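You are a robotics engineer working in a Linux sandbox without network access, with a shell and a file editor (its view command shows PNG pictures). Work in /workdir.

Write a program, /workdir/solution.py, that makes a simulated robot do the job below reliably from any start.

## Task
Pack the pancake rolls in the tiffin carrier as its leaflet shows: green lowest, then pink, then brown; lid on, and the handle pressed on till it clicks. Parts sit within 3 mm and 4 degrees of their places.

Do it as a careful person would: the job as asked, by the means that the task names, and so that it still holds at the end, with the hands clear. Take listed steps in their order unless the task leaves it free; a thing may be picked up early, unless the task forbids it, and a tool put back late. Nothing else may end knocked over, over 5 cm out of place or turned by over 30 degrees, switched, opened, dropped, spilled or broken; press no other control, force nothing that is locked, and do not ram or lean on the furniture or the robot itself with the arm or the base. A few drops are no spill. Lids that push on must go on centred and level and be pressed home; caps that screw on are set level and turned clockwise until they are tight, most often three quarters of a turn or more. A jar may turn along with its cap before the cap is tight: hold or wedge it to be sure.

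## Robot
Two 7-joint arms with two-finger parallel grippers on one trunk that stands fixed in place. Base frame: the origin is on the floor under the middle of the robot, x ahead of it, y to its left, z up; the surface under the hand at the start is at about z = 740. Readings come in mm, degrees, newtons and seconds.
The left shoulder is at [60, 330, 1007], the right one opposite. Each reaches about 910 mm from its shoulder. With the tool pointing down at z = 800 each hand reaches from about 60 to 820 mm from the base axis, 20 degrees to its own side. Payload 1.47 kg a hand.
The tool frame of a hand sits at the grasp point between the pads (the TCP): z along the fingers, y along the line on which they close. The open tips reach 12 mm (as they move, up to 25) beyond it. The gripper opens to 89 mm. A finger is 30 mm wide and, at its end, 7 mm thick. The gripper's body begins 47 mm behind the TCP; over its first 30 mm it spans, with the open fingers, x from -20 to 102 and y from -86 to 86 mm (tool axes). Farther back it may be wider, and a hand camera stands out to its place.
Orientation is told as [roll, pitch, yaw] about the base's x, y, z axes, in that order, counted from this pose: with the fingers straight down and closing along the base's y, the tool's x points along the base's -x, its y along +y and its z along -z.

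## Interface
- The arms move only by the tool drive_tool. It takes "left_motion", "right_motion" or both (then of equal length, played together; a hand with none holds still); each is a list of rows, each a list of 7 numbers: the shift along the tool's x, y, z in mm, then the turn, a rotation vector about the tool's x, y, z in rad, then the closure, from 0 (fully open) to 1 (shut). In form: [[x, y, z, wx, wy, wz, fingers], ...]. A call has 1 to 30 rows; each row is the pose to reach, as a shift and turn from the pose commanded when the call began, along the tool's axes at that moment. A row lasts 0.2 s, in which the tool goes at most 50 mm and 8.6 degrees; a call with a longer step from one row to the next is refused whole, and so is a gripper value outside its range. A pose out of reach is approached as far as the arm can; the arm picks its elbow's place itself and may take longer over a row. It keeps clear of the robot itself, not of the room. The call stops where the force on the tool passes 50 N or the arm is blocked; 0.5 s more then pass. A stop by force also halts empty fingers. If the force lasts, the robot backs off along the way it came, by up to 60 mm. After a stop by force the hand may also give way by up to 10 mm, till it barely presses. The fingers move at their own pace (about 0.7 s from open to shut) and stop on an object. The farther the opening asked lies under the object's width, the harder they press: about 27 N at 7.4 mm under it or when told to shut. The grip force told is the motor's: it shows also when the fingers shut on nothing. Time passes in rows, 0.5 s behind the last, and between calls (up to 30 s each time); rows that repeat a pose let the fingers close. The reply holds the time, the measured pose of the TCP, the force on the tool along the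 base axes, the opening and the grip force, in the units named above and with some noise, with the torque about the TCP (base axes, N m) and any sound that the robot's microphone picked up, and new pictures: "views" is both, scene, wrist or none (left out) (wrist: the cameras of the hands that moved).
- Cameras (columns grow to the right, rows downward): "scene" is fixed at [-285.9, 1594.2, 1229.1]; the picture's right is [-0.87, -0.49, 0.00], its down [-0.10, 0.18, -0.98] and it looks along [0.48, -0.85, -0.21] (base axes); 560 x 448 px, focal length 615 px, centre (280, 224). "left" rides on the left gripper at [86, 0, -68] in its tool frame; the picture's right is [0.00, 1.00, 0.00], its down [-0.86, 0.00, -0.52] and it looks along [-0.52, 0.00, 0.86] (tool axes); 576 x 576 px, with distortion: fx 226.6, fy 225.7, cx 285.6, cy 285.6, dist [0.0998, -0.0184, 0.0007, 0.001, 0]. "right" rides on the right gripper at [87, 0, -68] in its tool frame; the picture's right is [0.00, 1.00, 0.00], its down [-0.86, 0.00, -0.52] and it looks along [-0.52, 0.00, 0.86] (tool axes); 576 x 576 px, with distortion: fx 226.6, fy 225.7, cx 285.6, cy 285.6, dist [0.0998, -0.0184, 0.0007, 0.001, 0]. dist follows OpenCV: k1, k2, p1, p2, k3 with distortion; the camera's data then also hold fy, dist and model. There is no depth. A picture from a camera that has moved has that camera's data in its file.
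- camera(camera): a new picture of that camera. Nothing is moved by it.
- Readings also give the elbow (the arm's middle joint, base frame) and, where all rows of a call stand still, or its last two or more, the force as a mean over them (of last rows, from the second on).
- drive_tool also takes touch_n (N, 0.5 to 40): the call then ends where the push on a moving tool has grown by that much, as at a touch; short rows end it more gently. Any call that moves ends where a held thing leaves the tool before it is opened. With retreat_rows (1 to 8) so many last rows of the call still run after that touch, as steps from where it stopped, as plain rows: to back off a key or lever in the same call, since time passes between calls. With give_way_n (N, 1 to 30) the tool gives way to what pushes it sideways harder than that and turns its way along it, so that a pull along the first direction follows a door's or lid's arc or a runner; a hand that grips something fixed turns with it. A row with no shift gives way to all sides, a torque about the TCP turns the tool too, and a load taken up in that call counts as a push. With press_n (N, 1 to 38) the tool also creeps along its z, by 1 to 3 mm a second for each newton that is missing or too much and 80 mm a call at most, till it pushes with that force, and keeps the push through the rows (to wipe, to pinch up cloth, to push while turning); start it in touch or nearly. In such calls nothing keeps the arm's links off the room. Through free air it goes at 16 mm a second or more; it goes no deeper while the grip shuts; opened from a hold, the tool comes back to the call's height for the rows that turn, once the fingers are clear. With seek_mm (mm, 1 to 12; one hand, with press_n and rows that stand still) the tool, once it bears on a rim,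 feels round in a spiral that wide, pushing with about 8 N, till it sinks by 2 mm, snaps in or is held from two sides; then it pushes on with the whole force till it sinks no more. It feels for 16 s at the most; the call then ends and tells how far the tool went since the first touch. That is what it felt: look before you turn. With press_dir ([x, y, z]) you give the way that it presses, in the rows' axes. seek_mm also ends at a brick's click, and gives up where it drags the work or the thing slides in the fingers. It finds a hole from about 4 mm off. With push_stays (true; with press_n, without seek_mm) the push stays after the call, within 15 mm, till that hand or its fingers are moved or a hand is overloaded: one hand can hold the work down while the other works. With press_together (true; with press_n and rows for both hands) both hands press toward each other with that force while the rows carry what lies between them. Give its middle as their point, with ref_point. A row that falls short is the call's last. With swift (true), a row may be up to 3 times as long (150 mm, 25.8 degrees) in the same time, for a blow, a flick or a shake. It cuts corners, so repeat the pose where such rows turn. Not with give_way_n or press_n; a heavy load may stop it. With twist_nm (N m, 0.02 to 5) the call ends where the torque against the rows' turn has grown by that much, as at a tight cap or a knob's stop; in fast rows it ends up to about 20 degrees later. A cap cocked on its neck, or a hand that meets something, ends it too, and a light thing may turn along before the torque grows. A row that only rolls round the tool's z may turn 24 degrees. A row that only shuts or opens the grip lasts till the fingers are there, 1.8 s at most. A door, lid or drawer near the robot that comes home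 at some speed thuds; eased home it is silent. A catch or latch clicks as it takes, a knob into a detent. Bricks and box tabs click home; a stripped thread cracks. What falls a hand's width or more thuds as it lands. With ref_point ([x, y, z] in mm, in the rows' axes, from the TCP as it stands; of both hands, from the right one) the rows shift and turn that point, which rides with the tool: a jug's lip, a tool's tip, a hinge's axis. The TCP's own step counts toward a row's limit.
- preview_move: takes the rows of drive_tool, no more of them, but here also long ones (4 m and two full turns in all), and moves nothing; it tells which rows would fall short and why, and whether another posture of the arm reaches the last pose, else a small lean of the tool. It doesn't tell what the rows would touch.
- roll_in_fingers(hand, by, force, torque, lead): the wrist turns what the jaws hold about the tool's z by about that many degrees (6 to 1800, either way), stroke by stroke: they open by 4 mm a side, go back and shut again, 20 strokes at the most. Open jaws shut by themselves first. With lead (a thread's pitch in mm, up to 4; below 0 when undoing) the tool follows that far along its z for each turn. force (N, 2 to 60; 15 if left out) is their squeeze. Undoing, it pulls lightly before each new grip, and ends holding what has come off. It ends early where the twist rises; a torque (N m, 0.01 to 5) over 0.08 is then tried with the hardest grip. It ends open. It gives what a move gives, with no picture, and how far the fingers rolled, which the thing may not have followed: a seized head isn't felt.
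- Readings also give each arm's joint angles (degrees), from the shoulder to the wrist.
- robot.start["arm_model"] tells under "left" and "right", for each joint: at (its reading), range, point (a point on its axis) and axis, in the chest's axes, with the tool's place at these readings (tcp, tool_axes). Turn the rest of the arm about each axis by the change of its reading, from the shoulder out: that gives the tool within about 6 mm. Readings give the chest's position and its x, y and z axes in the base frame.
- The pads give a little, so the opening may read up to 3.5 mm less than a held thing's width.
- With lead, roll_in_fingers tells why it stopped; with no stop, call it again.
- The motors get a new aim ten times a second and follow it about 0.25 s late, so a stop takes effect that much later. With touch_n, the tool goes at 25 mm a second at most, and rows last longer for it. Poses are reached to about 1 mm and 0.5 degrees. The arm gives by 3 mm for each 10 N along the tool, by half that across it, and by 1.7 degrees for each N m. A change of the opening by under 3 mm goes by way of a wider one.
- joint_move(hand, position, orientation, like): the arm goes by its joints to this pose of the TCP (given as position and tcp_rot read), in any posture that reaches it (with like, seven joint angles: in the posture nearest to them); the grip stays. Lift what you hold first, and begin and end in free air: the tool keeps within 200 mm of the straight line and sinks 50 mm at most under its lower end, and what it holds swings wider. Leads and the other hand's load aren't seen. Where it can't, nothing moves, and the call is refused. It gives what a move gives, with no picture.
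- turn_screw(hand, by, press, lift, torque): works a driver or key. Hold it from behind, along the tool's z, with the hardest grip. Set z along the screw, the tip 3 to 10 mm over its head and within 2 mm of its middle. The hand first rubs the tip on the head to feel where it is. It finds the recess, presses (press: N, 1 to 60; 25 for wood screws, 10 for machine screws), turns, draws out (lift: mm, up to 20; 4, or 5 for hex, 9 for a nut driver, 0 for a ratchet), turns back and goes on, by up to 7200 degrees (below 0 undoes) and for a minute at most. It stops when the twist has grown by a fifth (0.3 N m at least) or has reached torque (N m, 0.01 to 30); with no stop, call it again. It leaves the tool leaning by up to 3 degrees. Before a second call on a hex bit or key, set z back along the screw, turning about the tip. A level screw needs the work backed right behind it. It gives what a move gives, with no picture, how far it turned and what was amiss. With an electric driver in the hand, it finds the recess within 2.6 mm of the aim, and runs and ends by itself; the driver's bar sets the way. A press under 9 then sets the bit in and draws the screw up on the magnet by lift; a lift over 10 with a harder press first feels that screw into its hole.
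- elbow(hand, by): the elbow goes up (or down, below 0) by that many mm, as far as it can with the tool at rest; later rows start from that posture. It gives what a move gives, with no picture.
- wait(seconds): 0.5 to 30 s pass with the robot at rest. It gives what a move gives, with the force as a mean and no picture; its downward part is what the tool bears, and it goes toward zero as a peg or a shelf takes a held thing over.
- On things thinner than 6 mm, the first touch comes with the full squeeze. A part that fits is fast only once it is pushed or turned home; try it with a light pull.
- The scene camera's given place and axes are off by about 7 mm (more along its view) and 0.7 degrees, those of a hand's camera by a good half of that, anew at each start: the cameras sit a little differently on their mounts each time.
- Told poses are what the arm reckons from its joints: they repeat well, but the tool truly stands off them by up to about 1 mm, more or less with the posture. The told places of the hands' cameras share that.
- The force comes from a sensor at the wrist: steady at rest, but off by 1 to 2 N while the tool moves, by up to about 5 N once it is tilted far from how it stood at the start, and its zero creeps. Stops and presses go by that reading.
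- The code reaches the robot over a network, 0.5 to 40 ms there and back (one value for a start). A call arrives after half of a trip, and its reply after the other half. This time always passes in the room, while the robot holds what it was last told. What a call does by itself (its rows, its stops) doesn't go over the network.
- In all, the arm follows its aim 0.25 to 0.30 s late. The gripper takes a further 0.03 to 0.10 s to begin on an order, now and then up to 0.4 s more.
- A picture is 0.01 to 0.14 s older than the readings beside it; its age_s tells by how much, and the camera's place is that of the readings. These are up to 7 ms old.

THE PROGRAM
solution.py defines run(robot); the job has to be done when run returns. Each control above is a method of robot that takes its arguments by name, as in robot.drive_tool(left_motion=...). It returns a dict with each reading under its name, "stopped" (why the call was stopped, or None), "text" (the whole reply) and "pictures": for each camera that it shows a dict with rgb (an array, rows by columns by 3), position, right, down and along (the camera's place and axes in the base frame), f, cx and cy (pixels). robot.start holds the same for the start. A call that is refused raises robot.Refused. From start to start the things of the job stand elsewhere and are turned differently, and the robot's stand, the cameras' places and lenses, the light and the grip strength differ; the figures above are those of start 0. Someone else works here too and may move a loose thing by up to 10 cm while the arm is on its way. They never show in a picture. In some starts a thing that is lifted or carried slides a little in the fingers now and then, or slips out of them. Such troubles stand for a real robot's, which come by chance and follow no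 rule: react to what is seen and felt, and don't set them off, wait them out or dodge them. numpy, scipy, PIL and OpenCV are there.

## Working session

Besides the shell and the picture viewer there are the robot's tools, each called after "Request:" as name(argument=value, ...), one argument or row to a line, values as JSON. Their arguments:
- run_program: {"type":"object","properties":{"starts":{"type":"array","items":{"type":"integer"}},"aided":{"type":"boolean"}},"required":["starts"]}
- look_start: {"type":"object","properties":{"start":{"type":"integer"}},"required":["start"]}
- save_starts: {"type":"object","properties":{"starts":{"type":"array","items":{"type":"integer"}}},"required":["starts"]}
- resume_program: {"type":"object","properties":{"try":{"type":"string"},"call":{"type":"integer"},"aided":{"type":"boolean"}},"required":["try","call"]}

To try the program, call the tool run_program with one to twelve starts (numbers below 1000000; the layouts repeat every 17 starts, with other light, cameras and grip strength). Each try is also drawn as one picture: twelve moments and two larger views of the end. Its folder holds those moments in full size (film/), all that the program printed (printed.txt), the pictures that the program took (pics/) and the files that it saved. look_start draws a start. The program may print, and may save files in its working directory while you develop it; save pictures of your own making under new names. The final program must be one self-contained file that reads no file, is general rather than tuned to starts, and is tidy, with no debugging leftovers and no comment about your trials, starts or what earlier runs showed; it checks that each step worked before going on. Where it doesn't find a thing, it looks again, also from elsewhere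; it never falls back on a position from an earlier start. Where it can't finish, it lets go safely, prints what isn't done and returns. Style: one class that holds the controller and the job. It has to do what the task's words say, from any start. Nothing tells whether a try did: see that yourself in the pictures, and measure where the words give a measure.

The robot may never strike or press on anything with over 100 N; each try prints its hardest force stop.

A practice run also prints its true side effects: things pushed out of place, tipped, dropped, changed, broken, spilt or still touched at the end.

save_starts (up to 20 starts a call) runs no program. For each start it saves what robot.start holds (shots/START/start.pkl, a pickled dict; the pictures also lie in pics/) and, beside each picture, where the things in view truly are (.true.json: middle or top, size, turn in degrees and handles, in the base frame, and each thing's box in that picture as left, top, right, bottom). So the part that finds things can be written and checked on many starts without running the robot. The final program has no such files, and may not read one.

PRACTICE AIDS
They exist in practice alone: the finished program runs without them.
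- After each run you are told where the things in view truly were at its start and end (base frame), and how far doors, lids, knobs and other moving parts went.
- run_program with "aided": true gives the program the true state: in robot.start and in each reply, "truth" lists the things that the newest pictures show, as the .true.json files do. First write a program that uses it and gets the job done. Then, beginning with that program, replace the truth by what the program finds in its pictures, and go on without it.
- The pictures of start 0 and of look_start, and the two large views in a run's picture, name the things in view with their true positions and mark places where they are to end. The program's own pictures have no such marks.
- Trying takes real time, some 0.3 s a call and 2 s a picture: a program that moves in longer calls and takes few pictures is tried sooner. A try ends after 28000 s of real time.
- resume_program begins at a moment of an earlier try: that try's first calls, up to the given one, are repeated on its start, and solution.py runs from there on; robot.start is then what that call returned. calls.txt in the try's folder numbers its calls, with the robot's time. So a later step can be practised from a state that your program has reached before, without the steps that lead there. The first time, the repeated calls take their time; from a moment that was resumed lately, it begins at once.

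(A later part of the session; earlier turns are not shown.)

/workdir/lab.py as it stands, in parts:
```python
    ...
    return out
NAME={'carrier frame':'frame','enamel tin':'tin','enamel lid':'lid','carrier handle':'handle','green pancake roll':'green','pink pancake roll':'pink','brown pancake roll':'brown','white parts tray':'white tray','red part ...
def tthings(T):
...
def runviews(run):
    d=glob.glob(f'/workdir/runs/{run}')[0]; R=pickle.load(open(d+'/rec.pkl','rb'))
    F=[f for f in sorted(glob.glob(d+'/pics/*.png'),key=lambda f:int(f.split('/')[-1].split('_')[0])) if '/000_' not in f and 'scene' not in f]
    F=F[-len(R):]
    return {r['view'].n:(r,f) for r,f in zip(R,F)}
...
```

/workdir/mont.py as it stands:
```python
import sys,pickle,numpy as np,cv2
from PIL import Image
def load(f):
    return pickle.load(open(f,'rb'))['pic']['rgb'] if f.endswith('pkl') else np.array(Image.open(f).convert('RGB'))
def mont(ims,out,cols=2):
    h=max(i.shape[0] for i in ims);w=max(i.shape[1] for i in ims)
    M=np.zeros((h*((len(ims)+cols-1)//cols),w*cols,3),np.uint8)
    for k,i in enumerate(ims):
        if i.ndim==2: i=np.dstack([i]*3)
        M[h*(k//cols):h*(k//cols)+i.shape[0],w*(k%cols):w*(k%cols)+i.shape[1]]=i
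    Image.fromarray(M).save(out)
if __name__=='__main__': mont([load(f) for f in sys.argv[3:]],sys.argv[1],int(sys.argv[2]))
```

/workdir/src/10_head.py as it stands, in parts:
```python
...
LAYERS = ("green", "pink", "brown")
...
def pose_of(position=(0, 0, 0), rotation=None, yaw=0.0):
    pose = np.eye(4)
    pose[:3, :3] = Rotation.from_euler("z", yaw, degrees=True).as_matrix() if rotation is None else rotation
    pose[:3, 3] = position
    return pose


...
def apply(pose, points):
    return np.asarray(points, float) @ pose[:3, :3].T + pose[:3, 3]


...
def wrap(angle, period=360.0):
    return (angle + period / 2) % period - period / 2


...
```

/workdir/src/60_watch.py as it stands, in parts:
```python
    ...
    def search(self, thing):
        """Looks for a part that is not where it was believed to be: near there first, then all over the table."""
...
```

```bash
cd /workdir && cat > fin2.py <<'EOF'
"""worst true offsets of each run: relative to the frame and to the part beneath"""
from lab import *
for r in sorted(glob.glob('runs/'+sys.argv[1])):
    R=pickle.load(open(r+'/rec.pkl','rb')); P={}; tilt={}
    for a in R:
        T=a['truth']; f=[t for t in T if t['name']=='carrier frame']
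        if not f: continue
        F=pose_of([*f[0]['centre'][:2],0],yaw=f[0]['yaw'])
        for t in T:
            k=NAME.get(t['name']); x=apply(inv(F),t['centre'])
            if k in LAYERS and norm(x[:2])<60 and abs(x[2]-761-45*LAYERS.index(k))<5: key=(k,round(x[0]/42)); P[key]=np.r_[wrap(x[0],42),x[1]]; tilt[key]=t['tilt']
            if k=='tin' and norm(x[:2])<8 and x[2]<862: P['tin',round((x[2]-767)/45)]=x[:2]
            if k=='lid' and norm(x[:2])<8 and abs(x[2]-891)<3: P['tin',3]=x[:2]
    tins=[P.get(('tin',i),np.full(2,np.nan)) for i in range(4)]
    print(r[5:],'tins+lid/frame',norm(tins,axis=1).round(1),'/below',norm(np.diff(tins,axis=0),axis=1).round(1),'rolls/frame',np.round([max([norm(x) for (k,b),x in P.items() if k==c] or [np.nan]) for c in LAYERS],1),'/tin',np.round([max([norm(x-tins[i]) for (k,b),x in P.items() if k==c] or [np.nan]) for i,c in enumerate(LAYERS)],1),len(tilt),[v for v in tilt.values() if v>3] or '')
EOF
python fin2.py '04[25]*'
```

```text
042_start35 tins+lid/frame [1.4 1.4 1.4 1.4] /below [2. 0. 0.] rolls/frame [2.2 1.8 2.5] /tin [1.  1.  2.5] 9 
042_start36 tins+lid/frame [1.4 1.  0.  1. ] /below [1. 1. 1.] rolls/frame [1.3 2.  2.4] /tin [1.  1.3 2.4] 9 
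042_start38 tins+lid/frame [0.  1.  1.4 1.4] /below [1. 1. 0.] rolls/frame [1.4 2.  2. ] /tin [1.4 1.  1.4] 9 
042_start39 tins+lid/frame [1.  1.  1.4 1.4] /below [0.  2.2 0. ] rolls/frame [2.2 2.2 1.2] /tin [1.4 1.4 1.8] 9 
042_start40 tins+lid/frame [1. 0. 0. 1.] /below [1. 0. 1.] rolls/frame [2.  1.2 1.5] /tin [2.1 1.2 1.5] 9 [180]
042_start41 tins+lid/frame [0.  1.  1.4 1.4] /below [1.  2.2 0. ] rolls/frame [1.4 1.  1.4] /tin [1.4 1.7 1. ] 9 
042_start43 tins+lid/frame [2.8 nan nan nan] /below [nan nan nan] rolls/frame [14.9  nan  nan] /tin [15.4  nan  nan] 2 
042_start44 tins+lid/frame [1. 2. 2. 2.] /below [2.2 0.  0. ] rolls/frame [1.1 2.3 3.1] /tin [1.5 1.1 2.1] 9 
042_start45 tins+lid/frame [2.  1.  1.4 2.2] /below [1. 1. 1.] rolls/frame [4.  1.4 2.2] /tin [2. 1. 1.] 9 
042_start47 tins+lid/frame [1. 1. 1. 1.] /below [1.4 0.  1.4] rolls/frame [2.  2.7 2. ] /tin [1.  2.8 1. ] 9 
042_start49 tins+lid/frame [1. 1. 1. 1.] /below [0.  1.4 0. ] rolls/frame [2.2 2.2 2.8] /tin [2.  2.  2.2] 9 
042_start50 tins+lid/frame [1.4 1.4 nan nan] /below [ 0. nan nan] rolls/frame [2.1 2.5 nan] /tin [1.8 1.8 nan] 6 
045_start36 tins+lid/frame [1. 2. 1. 1.] /below [1. 3. 0.] rolls/frame [1.  2.9 2.2] /tin [1.  1.  1.4] 9 
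045_start50 tins+lid/frame [2.2 2.2 2.2 3.2] /below [0. 0. 1.] rolls/frame [4.1 3.2 3.9] /tin [2.5 1.8 2. ] 9 [80]
045_start51 tins+lid/frame [1.  1.4 2.  1. ] /below [2.2 3.2 1. ] rolls/frame [2.2 2.  3.2] /tin [1.4 1.4 1.4] 9 
045_start54 tins+lid/frame [1.  1.  1.  1.4] /below [0. 0. 1.] rolls/frame [1.4 1.  1.3] /tin [2.  1.  1.2] 9 
045_start55 tins+lid/frame [1. 1. 0. 1.] /below [1.4 1.  1. ] rolls/frame [2.  2.  1.8] /tin [1.5 1.  1.8] 9 
045_start57 tins+lid/frame [1. 0. 1. 1.] /below [1.  1.  1.4] rolls/frame [2.  1.4 2.2] /tin [1.2 1.4 1.4] 9 
045_start59 tins+lid/frame [1.4 1.4 1.  1. ] /below [2.  1.  1.4] rolls/frame [3.  2.  3.2] /tin [3.1 1.3 2.2] 9 
045_start60 tins+lid/frame [0.  0.  1.  2.2] /below [0.  1.  1.4] rolls/frame [1.7 2.8 1.4] /tin [1.7 2.8 1. ] 9 [81]
045_start63 tins+lid/frame [1.  1.4 1.4 2. ] /below [2.2 0.  1.4] rolls/frame [3.2 2.2 2. ] /tin [3. 1. 2.] 9 
045_start65 tins+lid/frame [1.4 2.2 0.  0. ] /below [3.6 2.2 0. ] rolls/frame [1.  3.6 2. ] /tin [1.4 1.4 2. ] 9 
045_start66 tins+lid/frame [1.  1.4 1.4 2.2] /below [1. 0. 1.] rolls/frame [2.2 3.3 3.2] /tin [1.4 2.  2. ] 9 
045_start67 tins+lid/frame [1.4 4.2 4.2 5. ] /below [4.5 0.  1. ] rolls/frame [1.1 3.4 4.6] /tin [2.2 3.2 2. ] 9 
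```

```bash
cd /workdir && python - <<'EOF'
from lab import *
import re
for run,k in (('045_start50','green'),('045_start60','pink'),('045_start54','green')):
    R=pickle.load(open(f'runs/{run}/rec.pkl','rb')); L=open(f'runs/{run}/log.txt').read(); ev=[]
    n=0
    for l in L.splitlines():
        m=re.search(r'#(\d+)',l)
        if m and not l.startswith('END'): n=int(m[1])
        if l.startswith(('> stroke','> move_aside','> lay_flat','!! check')): ev.append((n+.5,l.split()[1]))
    seen=set()
    for r in R:
        if r['load'] is not None: continue
        for t in r['truth']:
            key=(tuple(np.round(np.array(t['centre'])/4)),t['tilt'])
            if k in t['name'] and key not in seen:
                seen.add(key)
                if r['view'].n>70: ev.append((r['view'].n,'%s t%d'%(np.array(t['centre']).astype(int),t['tilt'])))
    print(run,'; '.join('%d %s'%e for e in sorted(ev)[:24]))
EOF
```

```text
Traceback (most recent call last):
  File "<stdin>", line 14, in <module>
KeyError: 'tilt'
```

```bash
cd /workdir && wc -l src/*.py && cat src/10_head.py src/20_parts.py src/30_core.py
```

```text
  223 src/10_head.py
  163 src/20_parts.py
  239 src/30_core.py
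   76 src/40_look.py
  205 src/50_find.py
  180 src/60_watch.py
  302 src/70_handle.py
  153 src/80_job.py
 1541 total
"""Packs pancake rolls into a tiffin carrier with two arms and their hand cameras.

The leaflet's order is kept: tin, three green rolls, tin, three pink, tin, three brown, lid, handle.
Lengths are in mm, angles in degrees, and poses are 4 x 4 matrices in the base frame.
"""
import itertools
from contextlib import suppress
from functools import lru_cache, partial
from types import SimpleNamespace

import cv2
import numpy as np
from numpy.linalg import inv, norm
from scipy.optimize import least_squares
from scipy.spatial.transform import Rotation

# The robot.
SIDE = {"left": 1, "right": -1}
SHOULDER = {hand: np.array([60.0, 330.0 * side, 1007.0]) for hand, side in SIDE.items()}
PARKED = {hand: np.array([340.0, 360.0 * side, 1047.0]) for hand, side in SIDE.items()}
OTHER = {"left": "right", "right": "left"}
FINGERS_DOWN = np.diag([-1.0, 1.0, -1.0])
FULL_OPENING = 89.0
CAMERA_IN_TOOL = np.array([86.0, 0.0, -68.0])
UPPER_ARM, FOREARM, WRIST_OFFSET, HAND_LENGTH = 298.0, 351.0, 76.0, 247.0
ELBOW_SWING = 33.0
HOVER = 60.0
UP = np.array([0.0, 0.0, 1.0])

# The room, counted from the table's far right corner.
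TABLE_Z = 740.0
WALL_GAP = 8.0
SHELF_DEPTH, SHELF_HEIGHT = 180.0, 485.0

# The parts. A part's x axis is its long one. Its origin is under its middle, but a roll's is in its middle.
TRAY_FLOOR = 4.0
BASE_HEIGHT = 5.0
POST_RADIUS = 80.8
POST_HEIGHT = 180.0
TIN_HEIGHT = 45.0
TIN_FLOOR = 4.0
LUG_HEIGHT = 33.5
BEDS, BED_PITCH = (-1, 1, 0), 42.0
ROLL_MIDDLE = 12.0
ASTRIDE_OPENING = 22
LID_PLUG = 7.0
GRIP_HEIGHT = 58.5
SOCKET_DEPTH = 18.0
LEAFLET_LEAN = 24.0
OVER_POSTS = TABLE_Z + POST_HEIGHT + 12
LAYERS = ("green", "pink", "brown")

# How far a believed pose may be off, along and about a part's own axes.
RESTING = (8, 8, 1, 0.3, 0.3, 8)
LOOSE = (4, 4, 3, 3, 3, 4)
FALLEN = (8, 8, 10, 10, 10, 8)
ROLLED = (8, 8, 10, 0.5, 12, 8)
PINCHED = (4, 0.5, 2, 0.3, 0.3, 0.2)

# How many pixels to either side of an outline its edges are sought, round by round.
SEARCH = (12, 8, 5, 3, 2, 2)
WIDE_SEARCH = (18, 12, 8, 5, 3, 2)

# The places of the table that are searched.
MAP_STEP = 2.5
MAP = np.stack(np.mgrid[180:1150:MAP_STEP, -750:700:MAP_STEP, 0:1][..., 0], axis=-1)


def pose_of(position=(0, 0, 0), rotation=None, yaw=0.0):
    pose = np.eye(4)
    pose[:3, :3] = Rotation.from_euler("z", yaw, degrees=True).as_matrix() if rotation is None else rotation
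    pose[:3, 3] = position
    return pose


def nudge(vector):
    """The pose made of a shift and a rotation vector."""
    return pose_of(vector[:3], Rotation.from_rotvec(vector[3:], degrees=True).as_matrix())


def shifted(pose, offset):
    return pose_of(pose[:3, 3] + offset, pose[:3, :3])


def backed_off(tool, distance):
    return shifted(tool, -distance * tool[:3, 2])


def upright(pose):
    return pose_of(pose[:3, 3], yaw=yaw_of(pose))


def among(thing, things):
    return any(thing is other for other in things)


def apply(pose, points):
    return np.asarray(points, float) @ pose[:3, :3].T + pose[:3, 3]


def unit(vectors):
    return vectors / np.maximum(norm(vectors, axis=-1, keepdims=True), 1e-9)


def wrap(angle, period=360.0):
    return (angle + period / 2) % period - period / 2


def bearing(vector):
    return np.degrees(np.arctan2(vector[1], vector[0]))


def angle_between(first, second):
    return np.degrees(np.arccos(np.clip(unit(first) @ unit(second), -1, 1)))


def yaw_of(pose):
    return bearing(pose[:, 0])


def tilt_of(pose):
    return angle_between(pose[:3, 2], UP)


def gap(first, second):
    """Distance and angle between two poses."""
    turn = Rotation.from_matrix(first[:3, :3].T @ second[:3, :3])
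    return norm(first[:3, 3] - second[:3, 3]), np.degrees(turn.magnitude())


def attitude(azimuth, lean=0.0, tilt=0.0):
    """Tool axes with the camera toward the azimuth, the hand leant to the left of it and tilted away from it."""
    return Rotation.from_euler("ZXY", [azimuth + 180, lean, tilt], degrees=True).as_matrix() @ FINGERS_DOWN


def ring(radius, z, count=72):
    angles = np.linspace(0, 2 * np.pi, count, endpoint=False)
    return np.c_[radius * np.cos(angles), radius * np.sin(angles), np.full(count, z)]


def block(*values):
    """All combinations of the values, one in each row."""
    return np.array(list(itertools.product(*values)), float)


def fingertip(opening):
    """How far the fingertips reach beyond the TCP."""
    return np.sqrt(55.0 ** 2 - (opening / 2 - 9) ** 2) - 29.8


@lru_cache(maxsize=None)
def hand_shape(opening):
    """Points on each convex piece of a hand, in the tool frame. A piece joins two sections (x, x, y, y, z)."""
    y, tip = opening / 2, fingertip(opening)
    finger = [((-13, 13, y, y + 6.5, tip), (-15.5, 15.5, y, y + 7, tip - 3), 5),
              ((-15.5, 15.5, y, y + 7, tip - 3), (-15.5, 15.5, y, y + 7, tip - 40), 7),
              ((-9, 9, y + 7, y + 13.5, tip - 11), (-9, 9, y + 7, y + 13.5, tip - 45), 7),
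              ((-15, 15, y + 3, y + 17.5, tip - 42), (-15, 15, 13, 28, -70), 9),
              ((-6, 6, y + 10, y + 18, tip - 49), (-6, 6, y + 20, y + 51, tip - 69), 9),
              ((-6, 6, y + 20, y + 51, tip - 69), (-6, 6, 40, 55, -80), 13)]
    body = [((-24, 28, -52, 52, -52), (-37, 37, -48, 48, -150), 14),
            ((-58, -35, -17, 17, -82), (-58, -35, -17, 17, -120), 14),
            ((72, 104, -14, 14, -66), (72, 108, -14, 14, -100), 14),
            ((70, 82, -6, 6, -88), (35, 45, -6, 6, -127), 14),
            ((-40, 40, -50, 50, -150), (-48, 48, -48, 48, -295), 18)]

    def surface(first, last, step):
        first, last = np.array(first, float), np.array(last, float)
        extent = np.maximum(first[[1, 3]] - first[[0, 2]], last[[1, 3]] - last[[0, 2]])
        grid = block(*(np.linspace(0, 1, int(size / step) + 2) for size in (*extent, abs(last - first).max())))
        u, v, w = grid[((grid == 0) | (grid == 1)).any(axis=1)].T
        x0, x1, y0, y1, z = (first + np.outer(w, last - first)).T
        return np.c_[x0 + u * (x1 - x0), y0 + v * (y1 - y0), z]

    fingers = [surface(*piece) * [1, side, 1] for piece in finger for side in (1, -1)]
    return SimpleNamespace(fingers=fingers, points=np.vstack(fingers + [surface(*piece) for piece in body]))


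def project(view, points):
    """Pixels of base-frame points. Those outside the lens's field land off the picture."""
    local = (np.asarray(points, float) - view.camera[:3, 3]) @ view.camera[:3, :3]
    flat = local[..., :2] / np.maximum(local[..., 2:], 1e-6)
    flat = flat / np.maximum(norm(flat, axis=-1, keepdims=True) / 2.0, 1.0)
    x, y = flat[..., 0], flat[..., 1]
    k1, k2, p1, p2, k3 = view.distortion
    r2 = x * x + y * y
    radial = 1 + r2 * (k1 + r2 * (k2 + r2 * k3))
    bent = np.stack([x * radial + 2 * p1 * x * y + p2 * (r2 + 2 * x * x),
                     y * radial + 2 * p2 * x * y + p1 * (r2 + 2 * y * y)], axis=-1)
    return bent * view.lens[[0, 1], [0, 1]] + view.lens[:2, 2]


def sight_lines(view, pixels):
    """Directions of pixels in the camera's own axes."""
    pixels = np.asarray(pixels, float).reshape(-1, 1, 2)
    flat = cv2.undistortPointsIter(pixels, view.lens, view.distortion, None, None, (3, 30, 1e-4)).reshape(-1, 2)
    return unit(np.c_[flat, np.ones(len(flat))])


def on_level(view, pixels, z):
    """The points at height z that the pixels show."""
    lines, eye = sight_lines(view, pixels) @ view.camera[:3, :3].T, view.camera[:3, 3]
    return eye + lines * (z - eye[2]) / np.minimum(lines[:, 2:], -0.02)


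def sample(image, pixels):
    """Image values at pixels, and zero outside of it."""
    grid = np.asarray(pixels, np.float32).reshape(len(pixels), -1, 2)
    return cv2.remap(image, grid, None, cv2.INTER_LINEAR).reshape(pixels.shape[:-1] + image.shape[2:])


def in_picture(view, points):
    """Which base-frame points lie in a view and beside the hand."""
    return sample(view.free, project(view, points)) > 0.99


def blur(image, sigma):
    return cv2.GaussianBlur(image, (0, 0), sigma)


def sureness(contrast):
    """From 0 to 1, how surely a contrast is an edge rather than grain."""
    return contrast ** 2 / (contrast ** 2 + 0.07 ** 2)


def lathe(*profile):
    return np.vstack([ring(radius, z, 48) for radius, z in profile])


def roll_skin():
    section = ring(1, 0, 32)[:, :2]
    section = np.sign(section) * abs(section) ** 0.86 * [13.0, 12.3]
    profile = ((27.4, 1.0), (33.0, 0.9), (35.7, 0.7), (37.0, 0.4))
    return np.vstack([np.c_[np.full(32, end * x), section * scale] for x, scale in profile for end in (1, -1)])


def both(points, colour="", thickness=0.0):
    """An outline and its twin across the middle of the part."""
    return [(np.multiply(points, [side, side, 1]), colour, thickness) for side in (1, -1)]


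def part(patch, solids, outlines, count=1, stance=(0, 0, 0, 0, 0, 0), falls=(), openings=None):
    """The model of a kind of part.

    patch: colour, height and size (or diameter) of what shows best from above.
    solids: spans of |x|, |y| and z (or of radius and z) and the rounding of the blocks that it is made of.
    outlines: points, colour and thickness of the convex pieces whose edges show in pictures.
    stance: its pose at rest, from the floor under the patch.
    falls: other poses in which it may lie after a fall.
    openings: of the fingers, to go round it, to hold it, as they then read, and to let it go.
    """
    skin = np.vstack([points for points, _, _ in outlines])
    radius = max(norm([xs[1], ys[1] if ys else 0, zs[1]]) for xs, ys, zs, _ in solids)
    corners = np.vstack([block((-xs[1], xs[1]), (-(ys or xs)[1], (ys or xs)[1]), zs) for xs, ys, zs, _ in solids])
    return SimpleNamespace(patch=patch, solids=solids, outlines=outlines, count=count, openings=openings, skin=skin,
                           radius=radius, corners=corners, stance=nudge(stance), falls=[nudge(fall) for fall in falls])


def tray(length, width, colour):
    x, y = length / 2, width / 2
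    return part(patch=(colour, 8, (length, width)),
                solids=[((-x, x), (-y, y), (-20, TRAY_FLOOR), 0), ((x - 8, x), (-y, y), (0, 12), 2),
                        ((-x, x), (y - 8, y), (0, 12), 2)],
                outlines=[(block((-x, x), (-y, y), [11]), colour, 0)])


WOODEN_GRIP = lathe((8.3, -44.7), (10.3, -42.6), (10.3, 42.6), (8.3, 44.7))[:, ::-1] + GRIP_HEIGHT * UP
PROPPED = [(0, 0, 17, *tilt) for tilt in ring(14, 0, 6)]

PARTS = {
    "red tray": tray(360, 350, "red"),
    "white tray": tray(320, 310, "grey"),
    "frame": part(
        patch=("grey", BASE_HEIGHT, (140,)),
        solids=[((-70, 70), None, (0, BASE_HEIGHT), 0), ((79, 82.6), (-8, 8), (0, POST_HEIGHT), 0)],
        outlines=[(ring(70.5, BASE_HEIGHT), "grey", 0), *both(block((70, 82.5), (-8, 8), [4]), "grey"),
                  *both(np.vstack([block((79.5, 82.4), (-8, 8), (0, 172)), block((80, 82), (-3, 3), [POST_HEIGHT])]))]),
    "leaflet": part(
        patch=("grey", 5, (420, 40)), stance=(0, -15, 0, -LEAFLET_LEAN, 0, 0),
        solids=[((-210, 210), (-6, 6), (0, 297), 0)],
        outlines=[(block(x, [-6], z), "", 0) for x, z in (((-210, 210), [0]), ([-210], (0, 120)), ([210], (0, 120)))]),
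    "tin": part(
        count=3, patch=("leaf", TIN_FLOOR + 3, (126,)), falls=PROPPED, openings=(24, 0, 6, 16),
        solids=[((-68, 68), None, (0, TIN_FLOOR), 0), ((68.4, 71.4), None, (0, TIN_HEIGHT), 1),
                ((70, 87), (10.5, 13.2), (LUG_HEIGHT, 41), 0), ((84.2, 87), (-13.2, 13.2), (LUG_HEIGHT, 41), 0),
                ((16.5, 25.5), (-51, 51), (1, 12), 4.4)],
        outlines=[(ring(70.1, 43.8), "dark", 1.2), (ring(70.1, 43.8), "light", -1.2),
                  (ring(65.2, TIN_FLOOR), "leaf", 0),
                  *both(block((70.5, 87), (-13.2, 13.2), [41])), *both(block((70.8, 84.4), (-10.6, 10.6), [41]))]),
    "lid": part(
        patch=("black", 30, (25,)), falls=PROPPED, openings=(45, 0, 25, 40),
        solids=[((-73.5, 73.5), None, (4, 11), 3), ((-12, 12), None, (0, 36), 2)],
        outlines=[(ring(71.8, 11.5), "light", 0), (ring(72, 9), "dark", 1.3),
                  (lathe((12, 21.5), (12, 35), (10.5, 36)), "dark", 0)]),
    "handle": part(
        patch=("brown", GRIP_HEIGHT, (90, 20)), openings=(42, 0, 20.5, 38),
        falls=[(0, 0, 13, 93, 0, 0), (0, 0, 13, -93, 0, 0)],
        solids=[((-45, 45), (-10, 10), (48.5, 68.5), 9), ((74.7, 86.3), (-12.3, 12.3), (0, 22), 0),
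                ((40, 62), (-3, 3), (54, 61.5), 3), ((65, 73), (-3, 3), (44, 52), 3), ((76, 84), (-3, 3), (20, 42), 3)],
        outlines=[(WOODEN_GRIP, "brown", 0), *both([[57.5, 0, GRIP_HEIGHT], [81, 0, 37.4]], thickness=3.1),
                  *both(block((74.8, 86), (-12.2, 12.2), (0, 22)))]),
    **{colour: part(
        count=3, patch=(colour, 14, (75, 28)), stance=(0, 0, ROLL_MIDDLE, 0, 0, 0), openings=(36, 24.4, 24.8, 29.2),
        solids=[((-37.5, 37.5), (-13.5, 13.5), (-12, 12), 11)],
        outlines=[(roll_skin(), colour, 0)]) for colour in LAYERS},
}

# Strokes of the shut fingertips in a roll's frame: the places and attitudes at which they may start, how far they rise
# after feeling the floor, and their way. One pushes a roll along. The other grazes its top, to turn it till it lies
# flat.
PUSHING = SimpleNamespace(
    starts=block((-57, -63), [0], [14], (0, 90, 180, 270), (0, 15, -15, 30, -30), (-15, 0, 20, 40)),
    rise=0, way=(50, 0, 0))
FLATTENING = SimpleNamespace(
    starts=block([0], [-36], [0], (90, 270), (0, 25, -25), [0]),
    rise=2 * ROLL_MIDDLE + 1, way=(0, 76, 0))

# Spans of log(red / green), log(blue / green) and log(brightness), counted from the table's own.
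COLOURS = {
    "table": ((-0.14, 0.09), (-0.16, 0.09), (-1.6, 1)),
    "grey": ((0.11, 0.33), (0.0, 0.3), (-0.9, 2)),
    "black": ((-0.2, 0.35), (0.05, 0.5), (-5, -0.9)),
    "red": ((0.8, 2), (-0.3, 0.2), (-2.5, 1)),
    "leaf": ((-0.9, -0.03), (-0.9, -0.16), (-2.8, -0.2)),
    "green": ((-0.7, 0.1), (-2, -0.4), (-2, 1)),
    "pink": ((0.42, 1.2), (0.18, 0.6), (-1.6, 1)),
    "brown": ((0.33, 0.9), (-0.5, 0.14), (-2.6, 0.5)),
}


def distance_to(thing, points):
    """Signed distances from base-frame points to a part."""
    x, y, z = np.moveaxis((points - thing.pose[:3, 3]) @ thing.pose[:3, :3], -1, 0)
    nearest = np.inf
    for xs, ys, zs, rounding in PARTS[thing.kind].solids:
        spans = ((abs(x), xs), (abs(y), ys), (z, zs)) if ys else ((np.hypot(x, y), xs), (z, zs))
        beyond = np.array([np.maximum(low - value, value - high) + rounding for value, (low, high) in spans])
        nearest = np.minimum(nearest, norm(beyond.clip(0), axis=0) + beyond.max(axis=0).clip(None, 0) - rounding)
    return nearest


def silhouette(points, eye, spacing):
    """Points along the outline of a convex piece as an eye sees it, with tangents and outward normals."""
    ahead = unit(points.mean(axis=0) - eye)
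    right = unit(np.cross(ahead, [0.6, 0.8, 0.01]))
< truncated lines 356-359 >
...m(sides, axis=1))
    along = np.arange(spacing / 2, ends[-1], spacing)
    index = np.searchsorted(ends, along)
    tangents = unit(sides[index])
    outline = corners[index] + sides[index] - tangents * (ends[index] - along)[:, None]
    return outline, tangents, unit(np.cross(tangents, outline - eye))


@lru_cache(maxsize=None)
def grips(kind, cramped=False):
    """The ways to hold a part: the tool's pose in the part's frame, and how awkward that is."""
    def grip(point, azimuth, lean, tilt, depth, penalty=0.0):
        axes = attitude(azimuth, lean, tilt)
        return (pose_of(point + axes[:, 2] * (depth - fingertip(PARTS[kind].openings[2])), axes),
                ((tilt - 14) / 28) ** 2 + (lean / 22) ** 2 + penalty)

    def roll_grip(azimuth, lean, tilt, shallow=0, off_middle=0):
        """The fingertips stay just off the floor, and what they cover of the roll's axis is centred."""
        depth = min(3.0, 11.5 - shallow - abs(lean) * 0.36 - abs(tilt) * 0.22)
        covered = np.clip(depth / np.tan(np.radians(abs(tilt) + 0.1)), -8, 15.5)
        ahead = (np.sign(tilt) * (15.5 - covered) / 2 + off_middle) * np.cos(np.radians(azimuth))
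        return grip([ahead, 0, 0], azimuth, lean, tilt, depth, (shallow / 5) ** 2 + abs(off_middle) / 10)

    if kind == "tin":
        return [grip([0, 69.5 * side, TIN_HEIGHT - 12], azimuth, 0, tilt, 12)
                for side, azimuth, tilt in block((1, -1), (0, 180), (-12, -4, 4, 19, 28, 35))]
    if kind == "lid":
        return [grip(27 * UP, azimuth, 0, tilt, 7 - tilt / 8)
                for azimuth, tilt in block(range(0, 360, 20), (5, 15, 25, 35, 45))]
    if kind == "handle":
        leans = [*range(-40, 41, 10), *((-110, -95, -80, 80, 95, 110) if cramped else ())]
        return [grip(GRIP_HEIGHT * UP, azimuth, lean, tilt, 12 if abs(lean) < 45 else 2.5)
                for azimuth, lean, tilt in block((0, 180), leans, range(-15, 36, 10))]
    if cramped:
        ways = block((0, 180), range(-20, 21, 5), range(-24, 49, 12), (0, 3.5, 7), (-12, 0, 12))
        return [roll_grip(*way) for way in ways if abs(way[1]) * 0.36 + way[3] < 11]
    leans, tilts = (-18, -15, -7, 0, 7, 15, 18), (-22, -10, 0, 10, 19, 25, 31, 37)
    return [roll_grip(*way) for way in block((0, 180), leans, tilts)]


class TiffinPacker:
    """The controller of both arms and the packing job.

    One hand works at a time while the other is parked. An attempt that goes wrong raises RuntimeError and is made anew.
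    """

    def __init__(self, robot):
        self.robot = robot
        self.state = robot.start
        self.hand = "left"
        self.opening = {hand: FULL_OPENING for hand in SIDE}
        self.mount = {hand: np.eye(4) for hand in SIDE}
        self.table_colour = {}
        self.on_table = np.zeros(MAP.shape[:2], bool)
        self.corner = MAP[-1, 0] + TABLE_Z * UP
        self.things = [SimpleNamespace(kind=kind, pose=None) for kind in PARTS for _ in range(PARTS[kind].count)]
        self.frame = self.of_kind("frame")[0]
        self.stack = [self.frame]
        self.packed_rolls = []
        self.load = None
        self.in_hand = np.eye(4)
        self.errands = []
        self.unchecked = None
        self.attempts = {hand: [] for hand in SIDE}
        self.eased = []
        self.tumbled = []
        self.sounds = []

    def of_kind(self, kind):
        return [thing for thing in self.things if thing.kind == kind]

    def others(self, *these):
        """The parts whose places are known, but for these."""
        return [thing for thing in self.things if thing.pose is not None and not among(thing, these)]

    # ---------------------------------------------------------------- moving

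    @property
    def tool(self):
        """The measured pose of the working hand."""
        turn = Rotation.from_euler("xyz", self.reading("tcp_rot"), degrees=True)
        return pose_of(self.reading("position"), turn.as_matrix() @ FINGERS_DOWN)

    def reading(self, name):
        return self.state[f"{self.hand}_{name}"]

    def drive(self, poses, **options):
        """Plays one row for each pose, and tells why the call stopped, if it did."""
        back, closure = inv(self.tool), 1 - self.opening[self.hand] / FULL_OPENING
        steps = [back @ pose for pose in poses]
        rows = [np.r_[step[:3, 3], Rotation.from_matrix(step[:3, :3]).as_rotvec(), closure].tolist() for step in steps]
        self.state = self.robot.drive_tool(**{f"{self.hand}_motion": rows}, **options)
        self.sounds += [line for line in self.state["text"].splitlines() if line.startswith("heard")]
        if self.load:
            self.load.pose = self.tool @ self.in_hand
        return self.state["stopped"]

    def coordinates(self, pose):
        """Position and attitude angles, with the azimuth counted so that the wrist never crosses its end stop."""
        azimuth, lean, tilt = Rotation.from_matrix(pose[:3, :3] @ FINGERS_DOWN).as_euler("ZXY", degrees=True)
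        ahead = bearing(pose[:3, 3] - SHOULDER[self.hand]) + 15 * SIDE[self.hand]
        return np.r_[pose[:3, 3], ahead + wrap(azimuth - 180 - ahead), lean, tilt]

    def between(self, waypoints, step):
        """Poses along straight legs, a row apart."""
        poses = []
        for start, end in zip(waypoints, waypoints[1:]):
            start, end = self.coordinates(start), self.coordinates(end)
            change = abs(end - start)
            count = int(np.ceil(max(norm(change[:3]) / step, (change[3] + norm(change[4:])) / 7.5)))
            poses += [pose_of(at[:3], attitude(*at[3:])) for at in np.linspace(start, end, count + 1)[1:]]
        return poses

    def move(self, *waypoints, step=35.0, **options):
        """Goes straight through the waypoints, and tells why it stopped short, if it did."""
        poses = self.between([self.tool, *waypoints], step) + [waypoints[-1]]
        while poses:
            count = self.mind_elbow(poses[:30]) if step > 20 else 30
            stopped = self.drive(poses[:count], **options)
            if stopped and "left the tool" in stopped and not self.load:
                return self.move(*waypoints, step=step, **options)
            if stopped:
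                return stopped
            poses = poses[count:]
        return None

    def links(self, joints):
        """A point on each joint's axis, the axes and the tool's pose, for joint angles of the working arm."""
        model, points, axes = self.robot.start["arm_model"][self.hand], [], []
        link = pose_of(self.robot.start["chest position"])
        for angle, point, axis in zip(np.subtract(joints, model["at"]), model["point"], model["axis"]):
            points.append(apply(link, point))
            axes.append(link[:3, :3] @ axis)
            turn = Rotation.from_rotvec(np.multiply(axis, angle), degrees=True).as_matrix()
            link = link @ pose_of(point - turn @ point, turn)
        return np.array(points), np.array(axes), link @ pose_of(model["tcp"], np.transpose(model["tool_axes"]))

    def swing(self, joints):
        """How far the elbow is swung inward, and how far it has to rise to get nearer to its usual swing."""
        shoulder, _, _, elbow, wrist, _, _ = self.links(joints)[0]
        inward = unit(np.cross(wrist - shoulder, UP))
        upward = unit(np.cross(inward, wrist - shoulder))
        offset = [(elbow - shoulder) @ upward, (elbow - shoulder) @ inward * SIDE[self.hand]]
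        wanted = np.radians(ELBOW_SWING) if offset[1] > 0 else 0.0
        return bearing(offset), (norm(offset) * np.cos(wanted) - offset[0]) * upward[2]

    def mind_elbow(self, poses):
        """Keeps the elbow inward, off the side wall. Tells through how many of the poses it will stay there."""
        swing, rise = self.swing(self.reading("joint angles"))
        if abs(swing - ELBOW_SWING) > 10 and abs(rise) > 5:
            self.state = self.robot.elbow(hand=self.hand, by=float(rise))
        joints = np.array(self.reading("joint angles"), float)
        allowed = max(18.0, abs(self.swing(joints)[0] - ELBOW_SWING) + 4)
        for count, pose in enumerate(poses):
            points, axes, tool = self.links(joints)
            miss = np.r_[(pose - tool)[:3, 3], Rotation.from_matrix(pose[:3, :3] @ tool[:3, :3].T).as_rotvec()]
            jacobian = np.c_[np.cross(axes, tool[:3, 3] - points), axes].T
            joints += np.degrees(np.linalg.pinv(jacobian) @ miss)
            if abs(self.swing(joints)[0] - ELBOW_SWING) > allowed:
                return max(count, 1)
        return len(poses)

    def set_opening(self, opening, rest=1):
        """Moves the fingers alone, and lets them come to rest for so many seconds."""
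        self.opening[self.hand] = opening
        for _ in range(3):
            if not self.drive([self.tool] * 5 * rest):
                return

    @staticmethod
    def arm_at(tool, hand):
        """Where the elbow, the wrist and the back of the hand are for a pose of the tool."""
        axis, shoulder, swing = tool[:3, 2], SHOULDER[hand], np.radians(ELBOW_SWING * SIDE[hand])
        back, elbow = tool[:3, 3] - HAND_LENGTH * axis, shoulder + [50, -120 * SIDE[hand], 120]
        for _ in range(2):
            wrist = back - WRIST_OFFSET * unit(back - elbow - axis * ((back - elbow) @ axis))
            span, out = norm(wrist - shoulder), unit(wrist - shoulder)
            bend = np.arccos(np.clip((UPPER_ARM ** 2 + span ** 2 - FOREARM ** 2) / (2 * UPPER_ARM * span), -1, 1))
            aside = unit(np.cos(swing) * (UP - out * out[2]) + np.sin(swing) * np.array([out[1], -out[0], 0]))
            elbow = shoulder + UPPER_ARM * (np.cos(bend) * out + np.sin(bend) * aside)
        return elbow, wrist, back

    def strain(self, tool, hand):
        """How hard a pose is for an arm while the other is parked: zero when easy, and one at the limit."""
        elbow, wrist, back = self.arm_at(tool, hand)
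        span, forearm = norm(wrist - SHOULDER[hand]), wrist - elbow
        twist = angle_between(back - wrist, tool[:3, 0])
        kink = np.degrees(np.arctan2(unit(back - wrist) @ forearm, tool[:3, 2] @ forearm))
        roll = angle_between(np.cross(forearm, tool[:3, 2]), np.cross(forearm, -UP))
        apart = norm((np.array([tool[:3, 3], back]) - PARKED[OTHER[hand]] - [30, 0, 0])[:, :2], axis=1).min()
        return max(0.0, (span - 590) / 50, (330 - span) / 70, (twist - 100) / 50, (40 - kink) / 25, (roll - 80) / 30,
                   (105 - tilt_of(tool)) / 10, (320 - apart) / 100)

    def room_for(self, points, *ignored):
        """The least distance from points to the table, the walls, the shelf and the parts, up to 40 mm."""
        x, y, z = (points - self.corner).T
        shelf = np.hypot((-SHELF_DEPTH - x).clip(0), (SHELF_HEIGHT - z).clip(0))
        least = min(40.0, z.min(), WALL_GAP - x.max(), WALL_GAP + y.min(), shelf.min() - 10)
        for thing in self.others(*ignored):
            corners = apply(thing.pose, PARTS[thing.kind].corners)
            low, high = corners.min(axis=0) - abs(least), corners.max(axis=0) + abs(least)
            near = points[points[:, 2] < high[2]]
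            near = near[((near > low) & (near < high)).all(axis=1)]
            if len(near):
                least = min(least, distance_to(thing, near).min())
        return least

    def hand_points(self, tools, hand, opening, stride=1):
        """Points on the hand and under the forearm, at each of the poses."""
        points = []
        for tool in tools:
            elbow, wrist, _ = self.arm_at(tool, hand)
            forearm = np.linspace(wrist, elbow, 8)[:, None] + 55 * np.vstack([np.eye(3), -np.eye(3)])
            points += [apply(tool, hand_shape(round(opening)).points[::stride]), forearm.reshape(-1, 3)]
        return np.vstack(points)

    def free_room(self, tools):
        """The room that the working hand and its load have at these poses; negative if one is out of reach."""
        strain = max(self.strain(tool, self.hand) for tool in tools)
        if strain > 1.2:
            return -100 * strain
        opening = max(self.opening[self.hand], self.reading("grip_width"))
        load = [apply(tool @ self.in_hand, PARTS[self.load.kind].skin[::2]) for tool in tools] if self.load else []
        return self.room_for(np.vstack([self.hand_points(tools, self.hand, opening, 3), *load]), self.load)

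    def headroom(self, tool):
        """How far the hand and its load are above the posts at a pose."""
        points = [hand_shape(round(self.opening[self.hand])).points]
        points += [apply(self.in_hand, PARTS[self.load.kind].skin)] if self.load else []
        return apply(tool, np.vstack(points))[:, 2].min() - OVER_POSTS

    def arches(self, start, goal):
        """Ways over the posts, the shortest first. In the later ones the hand points straight down while it turns."""
        def raised(pose, extra, pull):
            inward = unit((SHOULDER[self.hand] - pose[:3, 3]) * [1, 1, 0])
            return shifted(pose, max(extra - self.headroom(pose), 0) * UP + pull * inward)

        def plumb(pose):
            return pose_of(pose[:3, 3], attitude(self.coordinates(pose)[3]))

        for outset, arrival in (([start], [goal]), ([start, plumb(start)], [plumb(goal), goal])):
            for extra, first, second in sorted(block((0, 40), (0, 40, 80), (0, 40, 80)), key=sum):
                yield ([raised(pose, extra, first) for pose in outset]
                       + [raised(pose, extra, second) for pose in arrival])

    def travel(self, goal):
        """Goes to a pose by an arch over the posts, wherever they may stand by now, and feels its way down."""
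        start, best, most = self.tool, None, -np.inf
        wanted = min(15.0, self.free_room([start]) - 2, self.free_room([goal]) - 2)
        for arch in self.arches(start, goal):
            room = self.free_room(self.between([start, *arch, goal], 25) + [goal])
            if room > most + 1:
                best, most = arch, room
            if room >= wanted:
                break
        if most < min(wanted, 1.0):
            raise RuntimeError("the hand has no clear way")
        if self.headroom(goal) > -5:
            stopped = self.move(*best, goal)
        else:
            stopped = self.move(*best) or self.move(goal, step=25, touch_n=3)
        if stopped or gap(self.tool, goal)[0] > 8:
            raise RuntimeError("the hand was stopped on its way")

    def park(self):
        self.travel(pose_of(PARKED[self.hand], attitude(0)))

    def work_with(self, hand):
        if hand != self.hand:
            self.park()
            self.hand = hand

    def unwind(self):
        """Brings the arm by its joints into a posture with the elbow inward and the camera in front."""
        self.state = self.robot.joint_move(hand=self.hand, position=[540, 240 * SIDE[self.hand], TABLE_Z + 340],
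                                           orientation=[0, 0, 180], like=[-91, -16, 92, 97, 16, 82, 0])
        self.park()
```

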